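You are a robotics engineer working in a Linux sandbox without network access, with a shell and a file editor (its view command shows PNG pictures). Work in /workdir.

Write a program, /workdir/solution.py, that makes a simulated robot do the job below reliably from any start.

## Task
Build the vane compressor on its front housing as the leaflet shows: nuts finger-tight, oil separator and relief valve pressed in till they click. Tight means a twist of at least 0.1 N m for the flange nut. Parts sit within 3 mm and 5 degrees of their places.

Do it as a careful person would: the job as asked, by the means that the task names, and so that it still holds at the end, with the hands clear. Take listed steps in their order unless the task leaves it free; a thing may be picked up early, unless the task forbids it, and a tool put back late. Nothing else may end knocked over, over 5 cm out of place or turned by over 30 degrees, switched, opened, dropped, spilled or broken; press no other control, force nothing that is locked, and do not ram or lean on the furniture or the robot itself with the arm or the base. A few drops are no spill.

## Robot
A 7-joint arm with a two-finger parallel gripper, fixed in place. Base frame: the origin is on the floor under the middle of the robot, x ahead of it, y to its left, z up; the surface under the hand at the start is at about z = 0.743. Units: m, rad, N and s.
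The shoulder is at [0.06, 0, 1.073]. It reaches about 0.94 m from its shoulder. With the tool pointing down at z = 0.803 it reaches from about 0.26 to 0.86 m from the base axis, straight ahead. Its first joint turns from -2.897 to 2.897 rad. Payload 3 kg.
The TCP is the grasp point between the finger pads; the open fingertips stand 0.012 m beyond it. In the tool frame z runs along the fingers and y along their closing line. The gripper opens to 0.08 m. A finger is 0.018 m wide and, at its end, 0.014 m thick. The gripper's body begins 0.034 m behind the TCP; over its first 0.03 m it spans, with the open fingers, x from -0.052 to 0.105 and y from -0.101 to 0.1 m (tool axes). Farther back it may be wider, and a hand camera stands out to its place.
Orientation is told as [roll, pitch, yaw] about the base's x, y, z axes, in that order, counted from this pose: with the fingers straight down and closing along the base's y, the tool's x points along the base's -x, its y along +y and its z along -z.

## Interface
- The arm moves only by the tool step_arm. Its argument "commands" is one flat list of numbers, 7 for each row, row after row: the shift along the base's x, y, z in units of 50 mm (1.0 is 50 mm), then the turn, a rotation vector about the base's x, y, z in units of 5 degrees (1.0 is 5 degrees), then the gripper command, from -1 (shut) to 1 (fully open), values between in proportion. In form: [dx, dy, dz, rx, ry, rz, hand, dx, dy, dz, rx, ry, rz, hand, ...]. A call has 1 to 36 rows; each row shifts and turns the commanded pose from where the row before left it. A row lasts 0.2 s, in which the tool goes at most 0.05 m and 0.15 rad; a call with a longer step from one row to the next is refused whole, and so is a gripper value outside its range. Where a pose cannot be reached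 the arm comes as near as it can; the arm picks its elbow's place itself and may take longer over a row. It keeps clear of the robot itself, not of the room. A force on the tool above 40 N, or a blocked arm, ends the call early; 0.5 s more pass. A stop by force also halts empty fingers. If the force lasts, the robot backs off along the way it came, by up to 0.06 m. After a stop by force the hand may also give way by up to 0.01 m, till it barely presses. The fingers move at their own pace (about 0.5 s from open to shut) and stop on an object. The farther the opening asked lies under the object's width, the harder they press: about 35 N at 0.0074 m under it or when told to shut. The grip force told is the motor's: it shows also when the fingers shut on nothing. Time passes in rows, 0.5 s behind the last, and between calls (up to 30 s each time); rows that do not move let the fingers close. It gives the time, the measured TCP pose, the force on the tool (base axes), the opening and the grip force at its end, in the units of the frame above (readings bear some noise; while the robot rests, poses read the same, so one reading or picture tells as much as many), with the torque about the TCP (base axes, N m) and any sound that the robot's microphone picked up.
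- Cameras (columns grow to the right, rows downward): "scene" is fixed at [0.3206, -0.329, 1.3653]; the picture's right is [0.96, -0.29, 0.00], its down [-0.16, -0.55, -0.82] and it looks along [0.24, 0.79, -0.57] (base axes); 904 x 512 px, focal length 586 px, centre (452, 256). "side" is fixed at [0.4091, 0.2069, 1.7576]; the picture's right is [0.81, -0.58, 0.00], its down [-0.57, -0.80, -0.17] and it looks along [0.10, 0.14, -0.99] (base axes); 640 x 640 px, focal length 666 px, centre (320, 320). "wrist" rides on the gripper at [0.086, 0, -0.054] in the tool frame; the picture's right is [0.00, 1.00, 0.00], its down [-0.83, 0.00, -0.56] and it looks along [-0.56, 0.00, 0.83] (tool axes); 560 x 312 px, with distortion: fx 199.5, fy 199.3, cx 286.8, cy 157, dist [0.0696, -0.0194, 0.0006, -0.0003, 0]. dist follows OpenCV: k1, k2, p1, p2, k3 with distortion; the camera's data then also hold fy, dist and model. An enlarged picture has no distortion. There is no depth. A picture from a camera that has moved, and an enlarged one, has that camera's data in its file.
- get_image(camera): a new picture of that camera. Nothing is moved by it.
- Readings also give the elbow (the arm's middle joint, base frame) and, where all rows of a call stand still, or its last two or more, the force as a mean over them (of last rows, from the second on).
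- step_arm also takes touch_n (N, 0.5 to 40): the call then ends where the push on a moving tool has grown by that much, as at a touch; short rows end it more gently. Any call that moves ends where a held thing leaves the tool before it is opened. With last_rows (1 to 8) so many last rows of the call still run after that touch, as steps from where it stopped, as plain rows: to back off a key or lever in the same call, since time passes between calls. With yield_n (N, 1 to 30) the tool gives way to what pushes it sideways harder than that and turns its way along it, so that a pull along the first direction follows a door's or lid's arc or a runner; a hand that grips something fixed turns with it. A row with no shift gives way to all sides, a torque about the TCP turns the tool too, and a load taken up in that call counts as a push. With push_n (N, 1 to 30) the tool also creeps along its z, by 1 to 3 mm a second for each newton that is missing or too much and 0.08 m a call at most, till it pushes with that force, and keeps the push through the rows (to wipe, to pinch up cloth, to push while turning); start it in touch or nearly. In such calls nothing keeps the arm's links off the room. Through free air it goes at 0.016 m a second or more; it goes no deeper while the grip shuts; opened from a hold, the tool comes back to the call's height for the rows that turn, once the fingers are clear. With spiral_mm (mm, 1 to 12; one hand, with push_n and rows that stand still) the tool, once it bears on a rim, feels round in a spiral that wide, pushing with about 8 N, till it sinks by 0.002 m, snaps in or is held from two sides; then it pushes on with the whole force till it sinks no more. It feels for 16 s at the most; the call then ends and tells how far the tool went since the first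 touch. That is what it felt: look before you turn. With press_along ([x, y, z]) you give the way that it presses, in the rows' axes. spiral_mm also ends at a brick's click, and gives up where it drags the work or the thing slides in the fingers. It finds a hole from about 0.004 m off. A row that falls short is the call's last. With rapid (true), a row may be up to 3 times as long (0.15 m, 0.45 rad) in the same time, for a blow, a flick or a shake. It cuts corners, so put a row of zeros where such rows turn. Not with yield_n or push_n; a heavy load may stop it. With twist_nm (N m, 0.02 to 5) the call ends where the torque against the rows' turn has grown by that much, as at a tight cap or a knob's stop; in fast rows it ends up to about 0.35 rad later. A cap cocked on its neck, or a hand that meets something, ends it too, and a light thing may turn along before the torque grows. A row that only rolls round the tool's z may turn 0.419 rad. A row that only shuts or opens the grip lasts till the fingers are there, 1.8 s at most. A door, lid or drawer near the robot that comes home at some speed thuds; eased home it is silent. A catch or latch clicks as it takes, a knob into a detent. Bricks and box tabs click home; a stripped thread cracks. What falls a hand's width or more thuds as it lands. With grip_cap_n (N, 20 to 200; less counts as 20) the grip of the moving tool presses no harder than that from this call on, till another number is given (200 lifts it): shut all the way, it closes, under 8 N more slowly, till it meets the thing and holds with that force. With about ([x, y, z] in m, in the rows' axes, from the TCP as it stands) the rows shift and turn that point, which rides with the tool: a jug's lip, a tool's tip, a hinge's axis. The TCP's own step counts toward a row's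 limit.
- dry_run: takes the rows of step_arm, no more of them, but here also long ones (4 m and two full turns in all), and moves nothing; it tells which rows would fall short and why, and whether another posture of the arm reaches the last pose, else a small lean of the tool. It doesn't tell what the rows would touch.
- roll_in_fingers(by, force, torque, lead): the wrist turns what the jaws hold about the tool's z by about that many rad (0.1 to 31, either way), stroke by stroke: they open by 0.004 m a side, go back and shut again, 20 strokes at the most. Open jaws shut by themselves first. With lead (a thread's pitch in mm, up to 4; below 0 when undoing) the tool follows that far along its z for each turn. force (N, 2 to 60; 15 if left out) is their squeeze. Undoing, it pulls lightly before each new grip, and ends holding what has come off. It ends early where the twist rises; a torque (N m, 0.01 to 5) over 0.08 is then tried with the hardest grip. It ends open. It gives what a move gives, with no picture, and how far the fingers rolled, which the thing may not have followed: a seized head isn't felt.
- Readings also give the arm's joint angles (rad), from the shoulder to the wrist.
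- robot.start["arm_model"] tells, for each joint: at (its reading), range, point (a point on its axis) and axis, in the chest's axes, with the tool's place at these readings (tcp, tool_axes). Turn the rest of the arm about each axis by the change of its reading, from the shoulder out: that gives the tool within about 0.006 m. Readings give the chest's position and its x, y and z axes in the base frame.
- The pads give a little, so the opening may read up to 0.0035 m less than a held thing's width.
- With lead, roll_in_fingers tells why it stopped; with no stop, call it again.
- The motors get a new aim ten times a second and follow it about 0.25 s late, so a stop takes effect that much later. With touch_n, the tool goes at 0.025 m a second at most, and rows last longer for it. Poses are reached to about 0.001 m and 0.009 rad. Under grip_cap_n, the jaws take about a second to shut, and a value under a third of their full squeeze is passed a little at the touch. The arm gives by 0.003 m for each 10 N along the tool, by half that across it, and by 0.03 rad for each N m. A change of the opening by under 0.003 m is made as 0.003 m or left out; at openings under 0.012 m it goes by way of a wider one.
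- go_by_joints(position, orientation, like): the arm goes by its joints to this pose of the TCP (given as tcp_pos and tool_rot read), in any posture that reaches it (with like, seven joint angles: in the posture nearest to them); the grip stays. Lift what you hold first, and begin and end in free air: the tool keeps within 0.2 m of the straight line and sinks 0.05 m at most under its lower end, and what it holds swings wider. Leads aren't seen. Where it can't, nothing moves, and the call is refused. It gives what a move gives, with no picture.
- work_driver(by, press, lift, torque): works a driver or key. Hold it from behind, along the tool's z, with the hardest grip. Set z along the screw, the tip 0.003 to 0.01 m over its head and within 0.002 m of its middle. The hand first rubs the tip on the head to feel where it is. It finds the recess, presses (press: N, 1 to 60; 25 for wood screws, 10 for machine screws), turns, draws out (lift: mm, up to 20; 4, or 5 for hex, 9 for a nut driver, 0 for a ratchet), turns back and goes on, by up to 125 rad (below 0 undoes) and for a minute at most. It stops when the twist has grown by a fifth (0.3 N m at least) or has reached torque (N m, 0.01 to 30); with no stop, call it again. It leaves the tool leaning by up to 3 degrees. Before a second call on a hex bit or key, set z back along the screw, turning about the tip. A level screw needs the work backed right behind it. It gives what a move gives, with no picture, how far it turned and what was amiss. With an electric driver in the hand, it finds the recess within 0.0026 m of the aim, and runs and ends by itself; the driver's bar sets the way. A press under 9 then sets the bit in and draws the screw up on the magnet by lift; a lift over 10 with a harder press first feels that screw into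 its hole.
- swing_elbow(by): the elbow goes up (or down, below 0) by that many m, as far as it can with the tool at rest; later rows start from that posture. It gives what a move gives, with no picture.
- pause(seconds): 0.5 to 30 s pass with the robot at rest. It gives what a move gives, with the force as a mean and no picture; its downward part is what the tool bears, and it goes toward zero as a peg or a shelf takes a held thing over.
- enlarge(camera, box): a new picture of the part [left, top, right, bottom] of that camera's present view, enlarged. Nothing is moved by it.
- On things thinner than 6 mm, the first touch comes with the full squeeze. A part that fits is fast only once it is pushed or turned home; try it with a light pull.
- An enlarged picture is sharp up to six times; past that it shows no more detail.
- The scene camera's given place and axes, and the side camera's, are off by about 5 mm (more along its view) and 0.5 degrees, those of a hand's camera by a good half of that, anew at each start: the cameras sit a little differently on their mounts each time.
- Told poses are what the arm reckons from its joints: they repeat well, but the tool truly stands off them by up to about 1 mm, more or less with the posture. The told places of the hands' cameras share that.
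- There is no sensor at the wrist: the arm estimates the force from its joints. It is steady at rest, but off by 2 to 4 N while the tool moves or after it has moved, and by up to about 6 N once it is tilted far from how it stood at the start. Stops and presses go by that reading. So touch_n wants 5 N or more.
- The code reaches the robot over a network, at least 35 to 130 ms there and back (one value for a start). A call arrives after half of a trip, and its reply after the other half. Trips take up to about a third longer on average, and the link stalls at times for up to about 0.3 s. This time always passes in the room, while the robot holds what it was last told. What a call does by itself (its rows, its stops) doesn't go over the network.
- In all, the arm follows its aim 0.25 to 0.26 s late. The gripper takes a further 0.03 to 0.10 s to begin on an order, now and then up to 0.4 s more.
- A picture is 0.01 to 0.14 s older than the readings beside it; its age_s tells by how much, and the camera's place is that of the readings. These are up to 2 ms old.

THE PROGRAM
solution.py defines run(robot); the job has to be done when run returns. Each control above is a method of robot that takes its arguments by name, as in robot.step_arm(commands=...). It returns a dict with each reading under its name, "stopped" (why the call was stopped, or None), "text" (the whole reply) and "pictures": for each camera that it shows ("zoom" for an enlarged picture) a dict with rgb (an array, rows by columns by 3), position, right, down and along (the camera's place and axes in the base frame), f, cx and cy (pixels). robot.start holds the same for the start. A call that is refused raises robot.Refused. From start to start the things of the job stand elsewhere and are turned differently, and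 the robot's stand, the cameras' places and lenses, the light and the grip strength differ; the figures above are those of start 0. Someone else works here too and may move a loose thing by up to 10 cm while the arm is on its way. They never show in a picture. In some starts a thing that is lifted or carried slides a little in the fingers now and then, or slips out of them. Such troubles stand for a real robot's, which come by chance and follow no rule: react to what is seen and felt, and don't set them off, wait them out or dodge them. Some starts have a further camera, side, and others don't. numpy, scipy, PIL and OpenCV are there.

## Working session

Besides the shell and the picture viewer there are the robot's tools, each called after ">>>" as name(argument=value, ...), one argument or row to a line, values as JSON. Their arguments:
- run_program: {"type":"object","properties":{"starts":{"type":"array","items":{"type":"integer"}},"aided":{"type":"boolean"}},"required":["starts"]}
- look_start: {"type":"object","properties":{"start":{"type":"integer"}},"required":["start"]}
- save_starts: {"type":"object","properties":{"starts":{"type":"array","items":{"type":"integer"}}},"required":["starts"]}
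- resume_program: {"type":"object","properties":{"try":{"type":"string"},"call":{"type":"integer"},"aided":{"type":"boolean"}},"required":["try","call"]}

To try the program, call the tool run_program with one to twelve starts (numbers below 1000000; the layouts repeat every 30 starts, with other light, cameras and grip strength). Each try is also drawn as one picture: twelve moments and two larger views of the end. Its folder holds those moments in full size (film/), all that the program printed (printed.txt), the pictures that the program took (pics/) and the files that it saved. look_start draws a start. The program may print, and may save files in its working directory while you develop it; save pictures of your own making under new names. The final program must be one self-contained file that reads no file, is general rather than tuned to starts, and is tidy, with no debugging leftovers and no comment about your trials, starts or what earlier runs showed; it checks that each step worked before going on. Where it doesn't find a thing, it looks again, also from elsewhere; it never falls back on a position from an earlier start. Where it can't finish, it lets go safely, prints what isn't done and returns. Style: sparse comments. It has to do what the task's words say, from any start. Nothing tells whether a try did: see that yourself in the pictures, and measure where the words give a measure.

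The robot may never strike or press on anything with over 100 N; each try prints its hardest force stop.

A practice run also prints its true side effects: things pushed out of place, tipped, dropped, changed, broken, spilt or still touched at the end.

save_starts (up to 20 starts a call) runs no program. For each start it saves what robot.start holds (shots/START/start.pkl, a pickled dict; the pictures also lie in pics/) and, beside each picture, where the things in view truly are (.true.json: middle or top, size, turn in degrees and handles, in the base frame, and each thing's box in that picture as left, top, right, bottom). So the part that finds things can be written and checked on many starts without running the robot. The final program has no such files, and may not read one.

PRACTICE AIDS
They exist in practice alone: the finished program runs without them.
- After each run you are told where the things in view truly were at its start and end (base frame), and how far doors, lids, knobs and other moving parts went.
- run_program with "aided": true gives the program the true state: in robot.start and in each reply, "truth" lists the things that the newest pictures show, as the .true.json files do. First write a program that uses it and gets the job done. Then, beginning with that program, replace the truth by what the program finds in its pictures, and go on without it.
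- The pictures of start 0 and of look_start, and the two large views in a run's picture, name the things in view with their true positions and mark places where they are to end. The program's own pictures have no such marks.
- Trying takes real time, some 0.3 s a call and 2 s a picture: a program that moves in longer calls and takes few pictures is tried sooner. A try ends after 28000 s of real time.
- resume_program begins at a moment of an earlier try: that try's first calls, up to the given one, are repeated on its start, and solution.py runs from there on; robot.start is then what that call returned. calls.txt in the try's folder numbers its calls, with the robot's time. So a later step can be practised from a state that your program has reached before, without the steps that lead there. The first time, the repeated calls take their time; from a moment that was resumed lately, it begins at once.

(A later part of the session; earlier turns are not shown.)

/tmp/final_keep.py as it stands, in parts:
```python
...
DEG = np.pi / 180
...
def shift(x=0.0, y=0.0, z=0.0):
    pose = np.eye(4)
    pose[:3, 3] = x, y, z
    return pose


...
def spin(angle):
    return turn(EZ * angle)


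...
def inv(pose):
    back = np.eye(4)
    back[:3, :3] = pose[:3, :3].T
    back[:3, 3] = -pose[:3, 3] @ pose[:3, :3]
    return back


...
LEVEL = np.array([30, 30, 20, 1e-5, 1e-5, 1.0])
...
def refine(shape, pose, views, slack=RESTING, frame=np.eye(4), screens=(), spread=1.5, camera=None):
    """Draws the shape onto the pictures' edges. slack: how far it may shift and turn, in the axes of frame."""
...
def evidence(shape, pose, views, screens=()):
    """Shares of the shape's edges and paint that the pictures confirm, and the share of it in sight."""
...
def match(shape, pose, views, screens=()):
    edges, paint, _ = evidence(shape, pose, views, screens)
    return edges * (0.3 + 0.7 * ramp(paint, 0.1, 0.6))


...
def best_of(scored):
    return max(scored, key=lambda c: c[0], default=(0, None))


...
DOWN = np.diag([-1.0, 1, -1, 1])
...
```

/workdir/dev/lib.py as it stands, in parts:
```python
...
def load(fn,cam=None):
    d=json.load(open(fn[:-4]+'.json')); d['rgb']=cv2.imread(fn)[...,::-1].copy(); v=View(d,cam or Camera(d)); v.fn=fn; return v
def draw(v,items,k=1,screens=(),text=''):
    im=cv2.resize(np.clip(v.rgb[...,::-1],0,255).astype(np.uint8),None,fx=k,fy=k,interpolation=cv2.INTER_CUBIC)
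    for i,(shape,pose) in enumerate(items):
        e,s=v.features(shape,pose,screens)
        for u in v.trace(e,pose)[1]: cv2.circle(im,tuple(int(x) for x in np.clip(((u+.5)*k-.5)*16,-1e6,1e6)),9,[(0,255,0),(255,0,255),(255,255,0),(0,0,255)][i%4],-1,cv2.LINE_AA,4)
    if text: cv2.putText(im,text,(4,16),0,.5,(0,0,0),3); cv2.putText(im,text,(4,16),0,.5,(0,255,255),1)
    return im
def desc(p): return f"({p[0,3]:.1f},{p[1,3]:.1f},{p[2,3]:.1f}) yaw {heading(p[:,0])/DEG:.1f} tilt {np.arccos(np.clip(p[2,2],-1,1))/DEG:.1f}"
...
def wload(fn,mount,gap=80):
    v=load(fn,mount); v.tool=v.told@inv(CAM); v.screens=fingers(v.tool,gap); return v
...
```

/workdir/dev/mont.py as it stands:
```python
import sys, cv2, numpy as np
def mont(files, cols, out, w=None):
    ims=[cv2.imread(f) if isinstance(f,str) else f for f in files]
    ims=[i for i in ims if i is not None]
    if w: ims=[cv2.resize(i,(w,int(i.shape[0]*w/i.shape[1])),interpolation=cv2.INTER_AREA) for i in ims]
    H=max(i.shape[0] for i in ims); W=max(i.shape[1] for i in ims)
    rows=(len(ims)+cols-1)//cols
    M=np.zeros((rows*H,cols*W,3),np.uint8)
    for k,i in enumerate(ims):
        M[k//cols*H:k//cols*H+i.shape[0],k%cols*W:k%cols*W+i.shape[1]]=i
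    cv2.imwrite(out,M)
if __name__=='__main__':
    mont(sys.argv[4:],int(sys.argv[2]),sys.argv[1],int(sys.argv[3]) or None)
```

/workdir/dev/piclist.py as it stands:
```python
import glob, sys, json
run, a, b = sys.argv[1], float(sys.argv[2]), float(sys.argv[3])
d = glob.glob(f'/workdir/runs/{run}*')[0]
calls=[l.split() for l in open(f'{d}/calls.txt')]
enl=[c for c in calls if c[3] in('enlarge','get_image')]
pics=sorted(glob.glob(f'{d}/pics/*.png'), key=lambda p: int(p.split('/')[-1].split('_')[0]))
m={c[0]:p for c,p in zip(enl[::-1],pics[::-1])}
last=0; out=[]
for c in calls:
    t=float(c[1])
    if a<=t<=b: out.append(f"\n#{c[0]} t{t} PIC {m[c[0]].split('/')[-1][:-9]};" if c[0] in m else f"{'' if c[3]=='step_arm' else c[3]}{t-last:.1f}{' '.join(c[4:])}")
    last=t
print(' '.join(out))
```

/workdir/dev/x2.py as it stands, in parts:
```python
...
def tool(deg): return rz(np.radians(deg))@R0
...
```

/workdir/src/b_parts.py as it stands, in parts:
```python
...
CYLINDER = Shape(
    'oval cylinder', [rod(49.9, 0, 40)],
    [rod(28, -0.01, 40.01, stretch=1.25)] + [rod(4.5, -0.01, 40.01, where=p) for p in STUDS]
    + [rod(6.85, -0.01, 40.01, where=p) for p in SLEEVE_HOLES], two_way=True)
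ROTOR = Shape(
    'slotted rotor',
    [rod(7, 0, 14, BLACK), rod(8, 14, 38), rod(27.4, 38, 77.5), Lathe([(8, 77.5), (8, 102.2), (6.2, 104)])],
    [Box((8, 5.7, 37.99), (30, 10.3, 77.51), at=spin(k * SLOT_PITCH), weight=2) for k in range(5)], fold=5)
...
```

```bash
cd /workdir/dev; cat > t40.py <<'E'
from lib import *
P='/workdir/runs/037_start21/pics/'
cam=load(P+'041_zoom.png').camera
T=747.5
H=shift(375,615,T+62)@spin(-35*DEG)
vs=[wload(P+f'{k:03d}_zoom.png',cam,30) for k in (154,193,371,391)]
C=refine(CYLINDER,H,vs,LEVEL,spread=4,camera=cam); C=refine(CYLINDER,C,vs,LEVEL,spread=2,camera=cam)
print(desc(C),match(CYLINDER,C,vs),cam.mount[:3,3])
ims=[]
for k in (157,166,174,177,187,193):
    v=wload(P+f'{k:03d}_zoom.png',cam,15.6)
    print(k,'tool',desc(inv(C)@v.tool@DOWN))
    if k in(157,193): continue
    fits=[refine(ROTOR,v.tool@inv(shift(z=z)@spin(a*DEG)@DOWN),[v],np.array([2,2,5,.05,.05,.3])) for z in range(92,116,3) for a in range(0,72,12)]
    s,p=best_of((evidence(ROTOR,p,[v])[0],p) for p in fits)
    print('   ',round(s,2),'grasp',desc(inv(p)@v.tool@DOWN),'part',desc(inv(C)@p))
    ims.append(draw(v,[(ROTOR,p)],1))
cv2.imwrite('/tmp/m.png',np.vstack([np.hstack(ims[:2]),np.hstack(ims[2:])]))
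E
python3 t40.py; for r in ../runs/034_start* ../runs/03[12]_start*; do sed -n '/===== slotted/,/===== vane/p' $r/printed.txt | grep -E 'plan|in hand|grasp now|led in|eased' | cut -c1-150; done | head -30
```

```text
(373.9,615.8,807.2) yaw -34.6 tilt 0.0 0.633371654689861 [-0.06 -2.63  4.67]
157 tool (148.1,-180.6,69.0) yaw 88.7 tilt 0.0
166 tool (-0.0,0.2,115.4) yaw 71.3 tilt 0.2
    0.73 grasp (0.6,0.2,114.7) yaw -2.7 tilt 4.0 part (-0.2,7.3,0.9) yaw 73.9 tilt 3.8
174 tool (0.2,-0.8,111.6) yaw 71.5 tilt 0.1
    0.46 grasp (2.2,-0.1,98.3) yaw -1.7 tilt 4.8 part (2.6,4.9,13.4) yaw 73.2 tilt 4.9
177 tool (1.7,4.1,113.2) yaw 69.3 tilt 12.0
    0.51 grasp (2.6,0.8,97.8) yaw -3.2 tilt 4.4 part (-6.2,-10.0,16.7) yaw 72.4 tilt 8.2
187 tool (2.4,3.8,110.3) yaw 69.3 tilt 12.0
    0.49 grasp (3.1,0.7,97.3) yaw -3.9 tilt 5.5 part (-5.8,-8.8,14.1) yaw 73.0 tilt 7.3
193 tool (2.3,3.9,87.4) yaw 69.3 tilt 12.2
[369s #193] plan 0.15 Seat True part (187.4,-218.1,-62.0) yaw 102.3 tilt 0.0 grasp (0.0,0.0,93.5) yaw 0.0 tilt 0.0 30 lean 0 strain 0
[382s #203]   in hand 0.6 [0.   0.51 0.03]
[387s #206]   led in 0.5 of 40.0 True [ 1.8 -0.1 -3.7] [ 0.69 -0.07]
[397s #210]   eased in 2.0
[398s #212]   in hand 0.64 [ 0.   -0.17  0.13]
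[404s #214]   led in 39.8 of 40.0 False [0.5 0.  0.3] [0.44 0.48]
[238s #134] plan 0.22 Seat True part (84.1,-215.2,-62.0) yaw 165.7 tilt 0.0 grasp (0.0,0.0,93.5) yaw 0.0 tilt 0.0 30 lean 0 strain 0
[251s #144]   in hand 0.6 [-0.   -0.11  0.57]
[258s #146]   led in 39.7 of 40.0 False [-0.5  0.   1.4] [ 0.31 -0.17]
[224s #121] plan 0.14 Seat True part (272.8,-116.0,-62.0) yaw 82.0 tilt 0.0 grasp (0.0,0.0,93.5) yaw 0.0 tilt 0.0 30 lean 0 strain 0
[238s #133]   in hand 0.6 [-0.    0.34  0.  ]
[244s #135]   led in 40.2 of 40.0 False [-1.3 -0.9 -0.2] [ 0.37 -0.25]
[226s #120] plan 0.15 Seat True part (79.1,-243.2,-62.0) yaw 156.8 tilt 0.0 grasp (0.0,0.0,93.5) yaw 0.0 tilt 0.0 30 lean 0 strain 0.0
[239s #130]   in hand 0.52 [-0.   -0.3  -0.09]
[247s #133]   led in 40.4 of 40.0 False [-1.1  0.1 -4.5] [ 0.2  -0.26]
[399s #175] plan 0.16 Seat True part (143.3,-50.2,-62.0) yaw 115.6 tilt 0.0 grasp (0.0,0.0,93.5) yaw 0.0 tilt 0.0 30 lean 0 strain 0
[413s #185]   in hand 0.61 [-0.    0.29 -0.43]
[420s #188]   led in 0.5 of 40.0 True [-1.5  0.  -3.6] [0.87 0.48]
[428s #191]   eased in 0.4
[431s #193]   in hand 0.6 [ 0.   -0.27  0.45]
[439s #195]   led in 40.0 of 40.0 False [-1.1 -0.7 -1.1] [0.21 0.41]
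[232s #122] plan 0.15 Seat True part (79.3,-243.3,-62.0) yaw 156.9 tilt 0.0 grasp (0.0,0.0,93.5) yaw 0.0 tilt 0.0 30 lean 0 strain 0
[250s #132]   in hand 0.6 [ 0.   -0.07  0.08]
[261s #135]   led in 39.7 of 40.0 False [-0.6  1.3  0.7] [ 0.69 -0.19]
[268s #140] plan 0.53 Seat True part (175.0,109.0,-62.0) yaw 95.8 tilt 0.0 grasp (-0.6,0.0,94.8) yaw 0.0 tilt 10.0 30 lean 10 strain 0.16
[281s #151]   in hand 0.54 [-0.    0.17 -0.22]
[286s #153]   led in 1.2 of 40.0 True [0.5 0.2 0.5] [0.44 0.17]
[295s #157]   eased in 1.3
[297s #159]   in hand 0.59 [ 0.   -0.08  0.01]
[305s #163]   led in 1.5 of 40.0 True [ 2.9  0.  -1.3] [0.27 0.34]
```

```bash
cd /workdir; python3 dev/piclist.py 037_start20 100 1020 | cut -c1-220; cat src/f_survey.py | sed -n '1,30p;/def watch/,$p'
```

```text
#55 t100.0 PIC 067; 
#56 t100.1 PIC 068; 2.7 
#58 t102.8 PIC 071; 
#59 t102.9 PIC 072; 2.2 
#61 t105.2 PIC 074; 
#62 t105.3 PIC 075; 3.3 
#64 t108.7 PIC 078; 
#65 t108.8 PIC 079; dry_run1.9 1.9 
#68 t112.7 PIC 082; 
#69 t112.8 PIC 083; 3.9 
#71 t116.8 PIC 086; 
#72 t116.9 PIC 087; 3.8 
#74 t120.8 PIC 089; 
#75 t120.9 PIC 090; 22.2 
#77 t143.1 PIC 093; 1.0 1.6 1.0 0.9 1.6 4.8 
#84 t154.1 PIC 101; 1.7 1.8 1.2 1.2 1.2 1.2 1.2 1.1 1.0 1.6 
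#95 t167.4 PIC 113; 1.9 1.3 1.2 1.1 1.2 1.2 1.2 1.2 1.2 1.2 1.6 1.5 
#108 t183.3 PIC 128; 1.5 6.4 
#111 t191.3 PIC 132; 2.1 2.0 1.0 1.0 0.9 1.6 7.3 
#119 t207.2 PIC 141; 1.6 6.2 1.0 1.6 
#124 t217.7 PIC 146; 0.9 2.0 
#127 t220.7 PIC 150; 1.0 2.2 1.0 1.0 1.6 4.4 
#134 t232.0 PIC 158; 1.6 1.0 4.7 1.0 1.6 
#140 t242.0 PIC 164; dry_run3.2 dry_run0.0 3.9 
#144 t249.2 PIC 169; 1.0 2.0 1.0 1.0 1.5 5.5 
#151 t261.3 PIC 177; 1.7 3.0 1.3 1.6 2.5 2.1 1.8 1.8 1.5 1.5 3.5 
#163 t283.7 PIC 190; 2.3 1.6 1.0 1.6 1.0 1.6 dry_run1.8 dry_run0.1 dry_run0.1 4.6 
#174 t299.5 PIC 202; 0.9 2.0 1.0 1.0 1.6 dry_run0.2 5.4 
#182 t311.6 PIC 211; 1.5 1.0 2.6 1.0 1.6 dry_run0.4 2.7 2.2 1.6 1.4 3.6 
#194 t331.3 PIC 224; 2.1 1.6 1.0 1.5 1.0 1.6 5.0 
#202 t345.2 PIC 233; 1.0 2.0 1.0 1.0 0.9 1.6 5.3 
#210 t358.1 PIC 242; 1.8 1.0 3.0 0.9 1.6 2.6 1.8 1.6 1.4 3.6 
#221 t377.5 PIC 254; 2.4 1.5 1.0 1.6 0.8 1.6 4.9 
#229 t391.4 PIC 262; 0.9 2.0 1.0 1.0 1.0 1.6 5.0 
#237 t404.0 PIC 271; 1.8 
#239 t405.9 PIC 273; 1.5 3.0 1.3 1.6 2.6 2.0 1.6 1.4 3.6 
#249 t424.6 PIC 284; 2.4 1.6 1.0 1.6 1.0 1.6 4.6 
#257 t438.5 PIC 292; 1.0 2.0 1.0 0.9 1.0 1.0 1.6 4.9 
#266 t452.0 PIC 302; 1.5 
#268 t453.6 PIC 304; 1.5 1.0 3.0 1.5 1.5 2.7 1.8 1.5 1.5 3.6 
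#279 t473.2 PIC 316; 2.1 1.6 1.0 1.6 0.8 1.6 4.2 
#287 t486.1 PIC 324; 0.9 2.0 1.0 1.0 1.6 5.6 
#294 t498.3 PIC 332; 2.3 1.0 3.2 1.0 1.6 
#300 t507.4 PIC 338; 2.6 3.0 
#303 t513.1 PIC 341; 0.8 2.0 1.0 1.0 1.6 4.9 
#310 t524.5 PIC 348; 2.1 3.2 1.2 1.5 
#315 t532.6 PIC 354; 2.5 4.8 
#318 t540.0 PIC 357; 1.7 1.6 1.0 1.0 0.9 1.6 4.3 
#326 t552.2 PIC 366; 1.7 3.3 1.0 1.6 
#331 t559.9 PIC 371; 5.8 
#333 t565.8 PIC 373; 0.9 1.6 0.9 1.0 1.6 4.3 
#340 t576.1 PIC 380; 1.8 1.0 1.8 1.2 1.2 1.2 1.1 1.2 1.0 1.6 
#351 t589.3 PIC 392; 2.4 1.3 1.1 1.2 1.2 1.2 1.2 1.2 1.2 1.6 1.5 
#363 t604.5 PIC 404; 3.5 
#365 t608.1 PIC 406; 1.0 1.6 0.9 1.0 1.6 5.4 
#372 t619.7 PIC 414; 1.7 1.0 2.0 2.1 3.3 0.7 3.2 3.6 3.3 3.7 3.2 3.6 3.2 3.6 3.2 3.6 3.2 3.8 3.3 3.6 3.2 3.6 1.4 1.0 1.0 1.0 1.0 0.9 1.0 1.0 1.0 1.0 1.6 
#406 t697.4 PIC 450; 3.7 
#408 t701.2 PIC 452; 1.0 1.6 1.0 1.0 1.5 3.9 
#415 t711.2 PIC 459; 2.3 1.2 2.0 3.0 0.8 3.1 3.2 3.2 3.0 3.2 3.4 3.2 3.2 3.1 3.7 3.2 3.1 3.2 3.6 3.2 3.2 1.4 1.1 1.1 1.0 0.9 1.0 1.2 1.0 1.0 1.0 1.6 
#448 t784.6 PIC 494; 3.7 
#450 t788.4 PIC 496; 0.9 1.6 1.0 1.0 1.6 4.2 
#457 t798.8 PIC 503; 1.6 1.6 2.0 4.0 0.8 3.2 3.6 3.2 3.6 3.2 3.8 3.2 3.2 3.3 3.7 3.1 3.2 3.4 3.6 3.2 3.6 1.4 1.0 1.0 1.1 1.0 1.0 0.9 1.0 1.0 1.1 1.5 
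#490 t875.0 PIC 538; 3.7 
#492 t878.8 PIC 540; 0.9 1.6 1.0 1.0 1.6 3.4 
#499 t888.4 PIC 548; 1.6 1.4 2.0 3.4 0.8 3.2 3.6 3.2 3.5 3.2 3.4 3.4 3.4 3.2 3.4 3.2 3.6 3.2 3.4 3.2 3.6 1.4 0.9 1.0 1.0 1.0 1.0 1.0 1.0 1.0 1.7 1.6 
#532 t964.0 PIC 582; 2.0 1.7 
#535 t967.8 PIC 585; 3.2 1.2 1.0 1.0 1.3 1.6 
#542 t977.2 PIC 592; 2.0 1.6 
#545 t980.9 PIC 595; 3.0 1.2 1.0 1.0 1.3 1.6 
#552 t990.1 PIC 603; 2.0 1.8 
#555 t994.0 PIC 606; 3.2 1.2 1.0 1.0 1.3 1.5 
#562 t1003.3 PIC 613; 2.1 1.6 
#565 t1007.1 PIC 616; 3.2 1.2 1.0 1.0 1.0 1.6 
#572 t1016.1 PIC 623;


# ---------------------------------------------------------------- survey

SCATTERED = {PLATE: 1, CYLINDER: 1, ROTOR: 1, BEARING: 2, NUT: 4, SLEEVE: 2}
SWEEP = [(x, y) for k, x in enumerate((-300, -110, 80, 270, 450)) for y in (-240, -80, 70)[::1 if k % 2 else -1]]
# Sides from which the housing is measured: swerve, lean and distance.
ROUND_TRIP = [(-95, (0, 0), 150), (-45, (0, -0.35), 150), (0, (0.4, 0), 160), (45, (0, 0.35), 150),
              (175, (0, 0), 150), (100, (0, 0), 150), (20, (0, 0), 320)]
FOOTPRINTS = {LEAFLET: lattice(np.arange(-200, 201, 10), [12], [0]), TRAY: lattice(*[np.arange(-65, 66, 13)] * 2, [0])}
CLUTTER_HEIGHT = 105
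ON_SIDE, ON_HEAD = turn(EY * 90 * DEG), turn(EY * np.pi)
# Ways in which a part can lie, each with the number of headings that look alike.
FALLEN = {
    BEARING: [(ON_SIDE, 2)],
    SLEEVE: [(ON_SIDE, 2)],
    VANE: [(turn(EX * 90 * DEG), 2), (ON_SIDE, 2)],
    NUT: [(turn(EY * 93.5 * DEG) @ spin(k * 20 * DEG), 1) for k in range(3)] + [(ON_HEAD, 6)],
    VALVE: [(ON_SIDE, 1), (ON_HEAD, 6)],
    SEPARATOR: [(ON_SIDE, 1), (ON_HEAD, 0)],
    ROTOR: [(ON_SIDE @ spin(k * 24 * DEG), 1) for k in range(3)]}


def resting_stances(shape, height):
    return [stance for pose, fold in [(np.eye(4), shape.fold)] + FALLEN.get(shape, [])
            for stance in headings(shape, shift(z=height - shape.lowest(pose)) @ pose, fold)]


class Survey:
    """Finds things with the cameras and enters them in the bench."""
    def watch(self, point, radius, skip=(), distance=150):
        """Pictures of a point from ever other sides, beginning where the arm is if that shows it well."""
        sides = []
        for swerve in (None, 0, 1.6, -1.6, 3.1):
            if swerve is not None:
                side = heading(self.housing.pose[:3, 1]) + swerve
                if any(abs(wrap(side - s)) < 0.8 for s in sides) or not self.stand_over(point, distance, swerve, skip):
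                    continue
            camera = self.arm.pose @ WRIST_CAMERA
            ray = point - camera[:3, 3]
            aimed = 0.6 < norm(ray) / distance < 1.4 and unit(ray)[2] < -0.6 and unit(ray) @ camera[:3, 2] > 0.88
            if swerve is not None or aimed and self.bench.in_sight(point, self.arm.pose, skip):
                sides.append(heading(-self.arm.pose[:3, 0]))
                yield self.arm.look(point, radius)

    def overviews(self):
        """Pictures of the fixed cameras, the later ones with the arm out of their way."""
        pictures = self.arm.robot.start['pictures']
        for rise in (0, 60, 60):
            if rise:
                self.arm.move(shift(z=rise) @ spin(0.4) @ self.arm.aim)
            for name in ('scene', 'side'):
                if name in pictures:
                    picture = self.arm.robot.get_image(camera=name)['pictures'][name] if rise else pictures[name]
                    yield View(picture, Camera(picture))

    def take_stock(self):
        for scene in self.overviews():
            stances = upright(HOUSING, self.bench.table + FACE_HEIGHT)
            score, seen = best_of(detect(HOUSING, scene, stances, SHOULDER, 900, LEVEL))
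            note('housing', round(score, 2), seen is not None and desc(seen))  #DBG
            if score > 0.4 and self.calibrate(seen):
                break
        else:
            raise Setback('the front housing is not in sight')
        scene.told = shift(*self.housing.pose[:3, 3] - seen[:3, 3]) @ scene.told
        refine(HOUSING, self.housing.pose, [scene], FIXED, spread=3, camera=scene.camera)
        candidates, close, wide, sure = [], [], [], []
        for point, view in self.sweep(0):
            close.append(view)
            wide.append(self.arm.look(point, 900))
            for shape in [s for s in SCATTERED if s not in sure]:
                found = detect(shape, view, upright(shape, self.bench.table), point, 150)
                candidates += [(shape, pose) for score, pose in found if score > 0.35]
                if SCATTERED[shape] == 1 and best_of(found)[0] > 0.72:
                    sure.append(shape)
        self.bench.things = [self.housing]
        self.enter_fixtures([scene] + wide, close + wide)
        self.enter_parts(candidates, close)
        self.enter_clutter(close + wide)

    def look_at_housing(self, swerve, lean, distance):
        """A picture of the housing from one side; None if the arm cannot get there."""
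        arm, bench, pose = self.arm, self.bench, self.housing.pose
        target = apply(WRIST_CAMERA, distance * unit(np.array([0, -0.1, 1])))
        middle = apply(pose, 20 * EZ)
        for outward in (0, 0.1, 0.2, 0.3, 0.45):
            tool = tool_pose(middle, heading(pose[:3, 1]) + swerve * DEG, pose[:3, :2] @ np.add(lean, [outward, 0]))
            tool = tool @ shift(*-target)
            while min(s.lowest(p) for s, p in fingers(tool, 80) + [(HAND, tool)]) < bench.table + 135:
                tool = tool @ shift(*-5 * unit(target - WRIST_CAMERA[:3, 3]))
            if strain(tool) < 0.9 and bench.hand_room(tool, 80) > 9:
                with suppress(Setback):
                    arm.travel(tool, 80)
                    return arm.look(middle, 70)
        return None

    def find_housing(self, view, turns=(0,)):
        pose = self.housing.pose
        stances = [placed(pose, EZ * (pose[2, 3] + z)) @ spin(a) for z, a in lattice(np.arange(-15, 16, 5), turns)]
        score, seen = best_of(detect(HOUSING, view, stances, pose[:3, 3], 45, LEVEL))
        return seen if score > 0.4 else None

    def enter_housing(self, pose, views=(), slack=LEVEL):
        """Enters the housing, fitted to the views together with the camera's mount."""
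        for spread in (3, 1.5, 1, 0.6) if views else ():
            pose = refine(HOUSING, pose, views, slack, spread=spread, camera=self.arm.camera)
        self.housing.pose, self.bench.table = pose, pose[2, 3] - FACE_HEIGHT

    def calibrate(self, pose):
        """Measures the housing from all round and by touch, and with it the wrist camera's mount."""
        arm, bench = self.arm, self.bench
        bench.things = []
        self.housing = bench.add(HOUSING, pose, False)
        bench.add(LEAFLET, pose @ shift(0, 140, -FACE_HEIGHT), False)
        self.enter_housing(pose)
        views = [self.look_at_housing(0, (0, 0), 200)]
        pose = views[0] and self.find_housing(views[0], np.add.outer([0, np.pi], [-0.05, 0, 0.05]).ravel())
        if pose is None:
            return False
        self.enter_housing(pose)
        views += filter(None, itertools.starmap(self.look_at_housing, ROUND_TRIP))
        sightings = [(view, seen) for view in views if (seen := self.find_housing(view)) is not None]
        # Each sighting is off by the same shift in the camera's own axes.
        rows = np.vstack([0.1 * np.eye(3, 6)] + [np.c_[-view.pose[:3, :3], np.eye(3)] for view, _ in sightings])
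        offsets = np.concatenate([np.zeros(3)] + [(seen - pose)[:3, 3] for _, seen in sightings])
        shifts = np.linalg.lstsq(rows, offsets, rcond=None)[0]
        arm.camera.mount = arm.camera.mount @ shift(*shifts[:3])
        self.enter_housing(shift(*shifts[3:]) @ pose, views)
        pose = self.housing.pose
        note('calibrated', desc(pose), arm.camera.mount[:3, 3], between(np.eye(4), arm.camera.mount) * 100, np.array([match(HOUSING, pose, [v]) for v in views]))  #DBG
        if match(HOUSING, pose, views) < 0.45:
            return False
        arm.travel(tool_pose(apply(pose, (FINGERTIP + 30) * EZ), heading(pose[:3, 1])), 0)
        views.append(arm.look(apply(pose, 10 * EZ), 60))
        arm.nudge(-24 * EZ)
        if not arm.nudge(-18 * EZ, 1.2, touch_n=6):
            return False
        self.enter_housing(placed(pose, [*pose[:2, 3], arm.pose[2, 3] - FINGERTIP]), views, RESTING)
        note('touched', desc(self.housing.pose), arm.camera.mount[:3, 3], between(np.eye(4), arm.camera.mount) * 100, np.array([match(HOUSING, self.housing.pose, [v]) for v in views]))  #DBG
        return abs(self.housing.pose[2, 3] - pose[2, 3]) < 2

    def sweep(self, swerve, offset=(0, 0)):
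        for spot in SWEEP:
            point = self.on_table(*np.add(spot, offset))
            if self.stand_over(point, 290, swerve, self.bench.things):
                yield point, self.arm.look(point, 110)

    def enter_fixtures(self, overviews, views):
        housing, table = self.housing.pose, self.bench.table
        facing = [shift(z=table) @ spin(heading(housing[:3, 0]) + a * DEG) for a in range(-12, 13, 2)]
        pose = self.find_fixture(LEAFLET, facing, self.on_table(0, 230), 250, overviews, views)
        self.leaflet = self.bench.add(LEAFLET, pose, False)
        pose = self.find_fixture(TRAY, upright(TRAY, table), housing[:3, 3], 450, overviews, views)
        self.tray = self.bench.add(TRAY, pose, False)
        for shape, places in RACKED.items():
            for place in places:
                self.bench.add(shape, self.tray.pose @ shift(*place))

    def find_fixture(self, shape, stances, around, reach, overviews, views):
        """Searches one overview after the other, till all views together confirm a pose."""
        screens, scored = self.bench.others(self.tray), []
        for overview in overviews:
            for _, pose in detect(shape, overview, stances, around, reach, keep=6)[:3]:
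                for spread in (10, 3):
                    pose = refine(shape, pose, views, screens=screens, spread=spread)
                covered = 1 - bare_share(apply(pose, FOOTPRINTS[shape]), views).mean()
                scored.append((match(shape, pose, views, screens) * covered ** 2, pose))
            score, pose = best_of(scored)
            note(shape.name, [round(float(s), 2) for s, _ in scored], pose is not None and desc(inv(self.housing.pose) @ pose))  #DBG
            if score > 0.35:
                return pose
        raise Setback(f'the {shape.name} is not in sight')

    def follow_tray(self):
        """Finds the tray anew; True if it has been moved, and with it what it holds."""
        tray = self.tray
        views = list(itertools.islice(self.watch(tray.centre, 240, self.bench.things, 320), 2))
        with suppress(Setback):
            pose = self.find_fixture(TRAY, upright(TRAY, self.bench.table), tray.centre, 140, views, views)
            note('ODD tray', round(match(TRAY, pose, views), 2), round(match(TRAY, tray.pose, views), 2), desc(inv(tray.pose) @ pose))  #DBG
            if match(TRAY, pose, views) > match(TRAY, tray.pose, views) + 0.15:
                back = inv(tray.pose)
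                for thing in self.bench.things:
                    centre = apply(back, thing.centre)
                    if ((TRAY.low < centre) & (centre < TRAY.high))[:2].all():
                        thing.pose = pose @ back @ thing.pose
                return True
        return False

    def is_free(self, shape, pose, skip=()):
        middle = apply(pose, shape.middle)
        across, behind, _ = apply(inv(self.leaflet.pose), middle)
        return ((abs(across) > LEAFLET.high[0] or behind < 0)
                and self.bench.room(shape, shift(z=3) @ pose, [*skip, self.leaflet]) > -0.7
                and all(norm(t.centre - middle) > 10 for t in self.bench.things if t not in skip))

    def enter_parts(self, candidates, views):
        """Enters the best-confirmed of the (shape, pose) candidates, large parts first."""
        for large in (True, False):
            scored, screens = [], self.bench.others()
            for shape, pose in candidates:
                if (shape.size > 60) == large and self.is_free(shape, pose):
                    showing = [v for v in views if v.shows(v.project(apply(pose, shape.middle)), 10)]
                    fits = [(refine(shape, pose, [v], screens=screens), [v], screens) for v in showing]
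                    sight = np.array([evidence(shape, *fit)[2] for fit in fits])
                    score = sight @ [match(shape, *fit) for fit in fits] / max(sight.sum(), 0.6)
                    scored.append((score, shape, refine(shape, pose, showing, screens=screens)))
            for score, shape, pose in sorted(scored, key=lambda c: -c[0]):
                if score > 0.3 and self.is_free(shape, pose): note('   ', shape.name, round(score, 2), desc(inv(self.housing.pose) @ pose), len(self.bench.loose(shape)) < SCATTERED[shape])  #DBG
                if score > 0.4 and len(self.bench.loose(shape)) < SCATTERED[shape] and self.is_free(shape, pose):
                    self.bench.add(shape, pose)

    def enter_clutter(self, views):
        """Takes whatever else covers the table for as tall as a bottle."""
        ground = apply(self.housing.pose, lattice(np.arange(-500, 560, 7), np.arange(-400, 180, 7), [6 - FACE_HEIGHT]))
        feet = ground[bare_share(ground, views) < 0.3]
        feet = feet[bare_share(feet, views, self.bench.others()) < 0.3]
        self.bench.clutter = (feet[:, None] + np.linspace(0, CLUTTER_HEIGHT - 6, 6)[:, None] * EZ).reshape(-1, 3)
        for thing in self.bench.things:
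            self.bench.explain_clutter(thing)

    def supports(self):
        """Tops on which a fallen part can lie, as (height, middle, radius)."""
        housing = self.housing.pose[:3, 3]
        fitted = [t.shape for t in self.bench.things if not t.loose]
        deck = housing[2] + 40 * (CYLINDER in fitted) + 14 * (PLATE in fitted)
        return [(self.bench.table, housing, 2000), (self.bench.table + TRAY_TOP, self.tray.centre, 125),
                (self.bench.table + 10, housing, 95), (deck, housing, 52)]

    def displaceable(self, shape):
        """Loose things that a falling part of this shape may have knocked away."""
        return [t for t in self.bench.things if t.loose and t.shape.size < 60 < shape.size]

    def suspects(self, shape, view, point, reach):
        """Scored poses in which a lost part may lie. Steel is easily mistaken on anything but the table."""
        def can_lie(pose):
            return self.bench.bears(shape, pose) and self.is_plausible(shape, pose, [view])

        screens, found = self.bench.others(*self.displaceable(shape)), []
        for height, middle, radius in self.supports():
            if norm((middle - point)[:2]) < radius + reach:
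                area = (point, reach) if reach < radius else (middle, radius)
                stances = resting_stances(shape, height)
                fits = detect(shape, view, stances, *area, screens=screens, keep=12, allowed=can_lie)
                trust = 0.7 if shape.paint == STEEL and height > self.bench.table else 1
                found += [(trust * score, pose) for score, pose in fits]
        for place in RACKED.get(shape, []):
            pose = refine(shape, self.tray.pose @ shift(*place), [view], RESTING / 100, screens=screens)
            found.append((match(shape, pose, [view], screens), pose))
        return [(score, pose) for score, pose in found if self.is_plausible(shape, pose, [view])]

    def is_plausible(self, shape, pose, views):
        """Whether a part in this pose touches something, cuts into nothing, is over the table and in sight."""
        skip = self.displaceable(shape)
        ring = np.array([polar(shape.radius + 10, k * 30 * DEG) for k in range(12)])
        ring += [*apply(pose, shape.middle)[:2], self.bench.table]
        return (self.is_free(shape, shift(z=2) @ pose, skip) and self.bench.room(shape, pose) < 4
                and bare_share(ring, views, self.bench.others()).mean() > 0.25
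                and evidence(shape, pose, views, self.bench.others(*skip))[2] > 0.5)

    def fit_closely(self, suspect, views):
        """Scores a suspect and corrects its pose; it lies askew only on another thing and if that fits much better."""
        shape, skip = suspect.shape, [suspect] + self.displaceable(suspect.shape)
        screens = self.bench.others(*skip)
        fits = [(0, match(shape, suspect.pose, views, screens), suspect.pose)]
        stances = resting_stances(shape, shape.lowest(suspect.pose))
        nearby = detect(shape, views[-1], stances, suspect.centre, 10, screens=screens)
        starts = [suspect.pose] + [pose for _, pose in nearby[:2]]
        for start, spread, askew in itertools.product(starts, (1, 3), (False, True)):
            rolls = shape is not VANE and abs(start[2, 2]) < 0.2
            slack = LOOSE if askew else RESTING + [0, 0, 0.07, rolls, 0, 0]
            pose = refine(shape, start, views, slack, spin(heading(start[:3, 2])), screens, spread)
            propped = not askew or min(spacing(shape, pose, *other) for other in screens) < 2
            if propped and self.is_free(shape, shift(z=-1) @ pose, skip):
                score = lenient_match(shape, pose, views, screens)
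                if askew:
                    fits.append((0.75 * score, score, shift(z=max(-self.bench.room(shape, pose, skip), 0)) @ pose))
                else:
                    fits.append((score, score, shift(z=shape.lowest(start) - shape.lowest(pose)) @ pose))
        _, score, suspect.pose = best_of(fits)
        note('  confirm', shape.name, np.array([score]), desc(inv(self.housing.pose) @ suspect.pose)); show(views[-1], [(shape, suspect.pose)], screens, f'confirm {score:.2f}')  #DBG
        return score

    def confirm(self, shape, pose):
        """Looks closely at a suspected part from two sides; its pose, or None."""
        suspect, views, score = Thing(shape, pose), [], 0
        self.bench.things.append(suspect)
        for view in itertools.islice(self.watch(suspect.centre, shape.radius + 12, [suspect], 130 + shape.size), 2):
            views.append(view)
            score = self.fit_closely(suspect, views)
            if score < 0.35:
                break
        self.bench.things.remove(suspect)
        return suspect.pose if score > 0.43 else None

    def search(self, shape, rounds):
        """Enters the first suspect that a close look confirms."""
        refuted = []
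        for suspects in rounds:
            known = len(refuted)
            note('  suspects', [(round(float(s), 2), desc(inv(self.housing.pose) @ p)) for s, p in sorted(suspects, key=lambda c: -c[0])[:4]])  #DBG
            for score, pose in sorted(suspects, key=lambda c: -c[0]):
                foot = np.append(apply(pose, shape.middle)[:2], shape.lowest(pose))
                fresh = all(norm(foot - spot) > 15 or score > earlier + 0.08 for earlier, spot in refuted)
                if fresh and score > 0.28 and len(refuted) < known + 2:
                    pose = self.confirm(shape, pose)
                    if pose is not None:
                        return self.bench.add(shape, pose)
                    refuted.append((score, foot))
        return None

    def search_near(self, shape, point):
        point, views = np.array([*point[:2], self.bench.table]), []

        def rounds():
            for view in itertools.islice(self.watch(point, 120, self.bench.things, 270), 3):
                show(view, [], self.bench.others(), 'search')  #DBG
                views.append(view)
                yield self.suspects(shape, view, point, 220)

        part = self.search(shape, rounds())
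        if part or shape.paint == STEEL:
            return part
        spots = point + lattice(*[np.arange(-120, 121, 3)] * 2, np.arange(2, 135, 3))
        found = detect_askew(shape, views, spots, self.bench.others())
        return self.search(shape, [[(score, pose) for score, pose in found if self.is_plausible(shape, pose, views)]])

    def review(self, point):
        """Enters parts that have come to stand near a point unnoticed."""
        for view in itertools.islice(self.watch(point, 80, self.bench.things, 220), 2):
            for shape in filter(self.bench.loose, SCATTERED):
                stances = upright(shape, self.bench.table)
                for score, pose in detect(shape, view, stances, point, 110, screens=self.bench.others()):
                    if score > 0.55 and self.is_free(shape, pose) and self.is_plausible(shape, pose, [view]):
                        note('ODD review', shape.name, round(score, 2), desc(inv(self.housing.pose) @ pose))  #DBG
                        self.bench.add(shape, pose)

    def search_everywhere(self, shape):
        looks = itertools.chain(self.sweep(0), self.sweep(1.6, (-95, -70)), self.sweep(-1.2, (-95, 60)))
        return self.search(shape, (self.suspects(shape, view, point, 160) for point, view in looks))
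```

```bash
cd /workdir; cat src/e_bench.py | sed -n 1,110p; grep -h "spiral" runs/03*/printed.txt | cut -c1-420 | head -8; sed -n '/^class Survey/,/def watch/p' src/f_survey.py
```

```text
# ---------------------------------------------------------------- bench

AMPLE = 10.0


class Thing:
    """loose: still to be fitted; slack: still to be pressed or screwed home once it is on its seat."""

    def __init__(self, shape, pose, loose=True):
        self.shape, self.pose, self.loose = shape, pose, loose
        self.slack = shape in (BEARING, NUT, VALVE, SEPARATOR)
        self.setbacks = 0

    @property
    def centre(self):
        return apply(self.pose, self.shape.middle)


def nearest_twin(shape, pose, like):
    """The pose that looks the same and is turned least from another."""
    pose = min((pose @ twin for twin in shape.twins()), key=lambda p: -np.trace(p[:3, :3].T @ like[:3, :3]))
    return pose if shape.fold else pose @ spin(between(pose, like) @ pose[:3, 2])


def spacing(a, pose_a, b, pose_b, limit=AMPLE):
    if norm(apply(pose_a, a.middle) - apply(pose_b, b.middle)) > a.radius + b.radius + limit:
        return limit
    relative = inv(pose_b) @ pose_a
    return a.nearest(apply(inv(relative), b.feelers), b.nearest(apply(relative, a.feelers), limit))


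class Bench:
    """What is known to stand where."""

    def __init__(self):
        self.table = 743.0
        self.things = []
        self.clutter = np.zeros((0, 3))

    def add(self, shape, pose, loose=True):
        self.things.append(Thing(shape, pose, loose))
        self.explain_clutter(self.things[-1])
        return self.things[-1]

    def explain_clutter(self, thing):
        feet = apply(inv(thing.pose), self.clutter * [1, 1, 0] + EZ * (self.table + 5))
        self.clutter = self.clutter[thing.shape.distance(feet) > 28]

    def loose(self, shape):
        return [t for t in self.things if t.shape is shape and t.loose]

    def others(self, *skip):
        return [(t.shape, t.pose) for t in self.things if t not in skip]

    def room(self, shape, pose, skip=(), limit=AMPLE):
        room = min(shape.lowest(pose) - self.table, limit)
        for other, where in self.others(*skip):
            if room > 0:
                room = spacing(shape, pose, other, where, room)
        return room

    def bears(self, shape, pose, skip=()):
        """Whether something lies under the middle of a part."""
        under = np.append(apply(pose, shape.middle)[:2], shape.lowest(pose) - 1.5)
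        under = under + np.outer([-5, 5], pose[:3, 2] * [1, 1, 0])
        return under[0, 2] < self.table or any(
            other.nearest(apply(inv(where), under), 1) < 0 for other, where in self.others(*skip))

    def clutter_room(self, tool, gap):
        bodies = [(HAND, tool)] + fingers(tool, gap)
        return min(shape.nearest(apply(inv(pose), self.clutter), 30) for shape, pose in bodies)

    def hand_room(self, tool, gap, skip=()):
        """Least free space round the hand; its body has to keep more than its fingers."""
        room = self.room(HAND, tool, skip, 1.5 * AMPLE) / 1.5
        for shape, pose in fingers(tool, gap):
            if room > 0:
                room = self.room(shape, pose, skip, room)
        if room > 0 and tool[2, 2] > -0.97:
            room = self.room(FOREARM, forearm(tool), skip, room + 10) - 10
        return room

    def routes(self, start, goal, gap, held=None, grasp=None):
        """Free paths over everything on the table, as the poses of the way up and those of the rest."""
        def lowest(tool):
            bodies = [(HAND, tool)] + fingers(tool, gap) + ([(held.shape, tool @ inv(grasp))] if held else [])
            return min(shape.lowest(pose) for shape, pose in bodies)

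        def room(tool):
            space = self.hand_room(tool, gap, [held])
            return self.room(held.shape, tool @ inv(grasp), [held], space) if held else space

        far = norm(goal[:2, 3] - start[:2, 3]) > 60
        hang = max(p[2, 3] - lowest(p) for p in [start] + glide(start, goal, 200, 0.3))
        base = max(start[2, 3], goal[2, 3], self.table + hang + (150 if held else 135) if far else 0)
        need = min(AMPLE, room(goal), max(room(start), 3)) - 1.5
        most = max(1, strain(start), strain(goal)) + 0.1
        step = 30 if held else 45
        for rise, pull in [(0, 0), (25, 0), (50, 0), (25, 70), (90, 0), (70, 140), (150, 70)]:
            corners = [placed(p, [*p[:2, 3], base + rise]) for p in (start, goal)]
            if pull:
                corners[1:1] = [shift(*polar(-pull, heading(p[:3, 3]))) @ p for p in corners]
            legs = [(a, b) for a, b in zip([start] + corners, corners + [goal]) if not np.allclose(a, b, atol=1e-3)]
            checked = [p for a, b in legs if a is not start for p in glide(a, b, 22, 0.2, False)]
            if all(strain(p) < most and room(p) > need for p in checked):
                yield ([p for a, b in legs if a is start for p in glide(a, b, step)],
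                       [p for a, b in legs if a is not start for p in glide(a, b, step)] + [goal])

[300s #170] spiral turn about the tool's z of: [3.665, -3.142]
[333s #167] spiral  allow a turn about the tool's z of: [2.094, -4.712]
[1445s #634] spiral 4.014, -2.793]
class Survey:
    """Finds things with the cameras and enters them in the bench."""

    def __init__(self, arm, bench):
        self.arm, self.bench = arm, bench
        self.housing = self.tray = self.leaflet = None

    def on_table(self, x, y):
        return apply(self.housing.pose, [x, y, -FACE_HEIGHT])

    def stand_over(self, point, distance, swerve=0.0, skip=()):
        yaw = heading(self.housing.pose[:3, 1]) + swerve
        for tool in itertools.islice(self.bench.viewpoints(point, distance, yaw, skip), 4):
            try:
                self.arm.travel(tool, 80)
                return True
            except Setback:
                continue
        return False

    def watch(self, point, radius, skip=(), distance=150):
```

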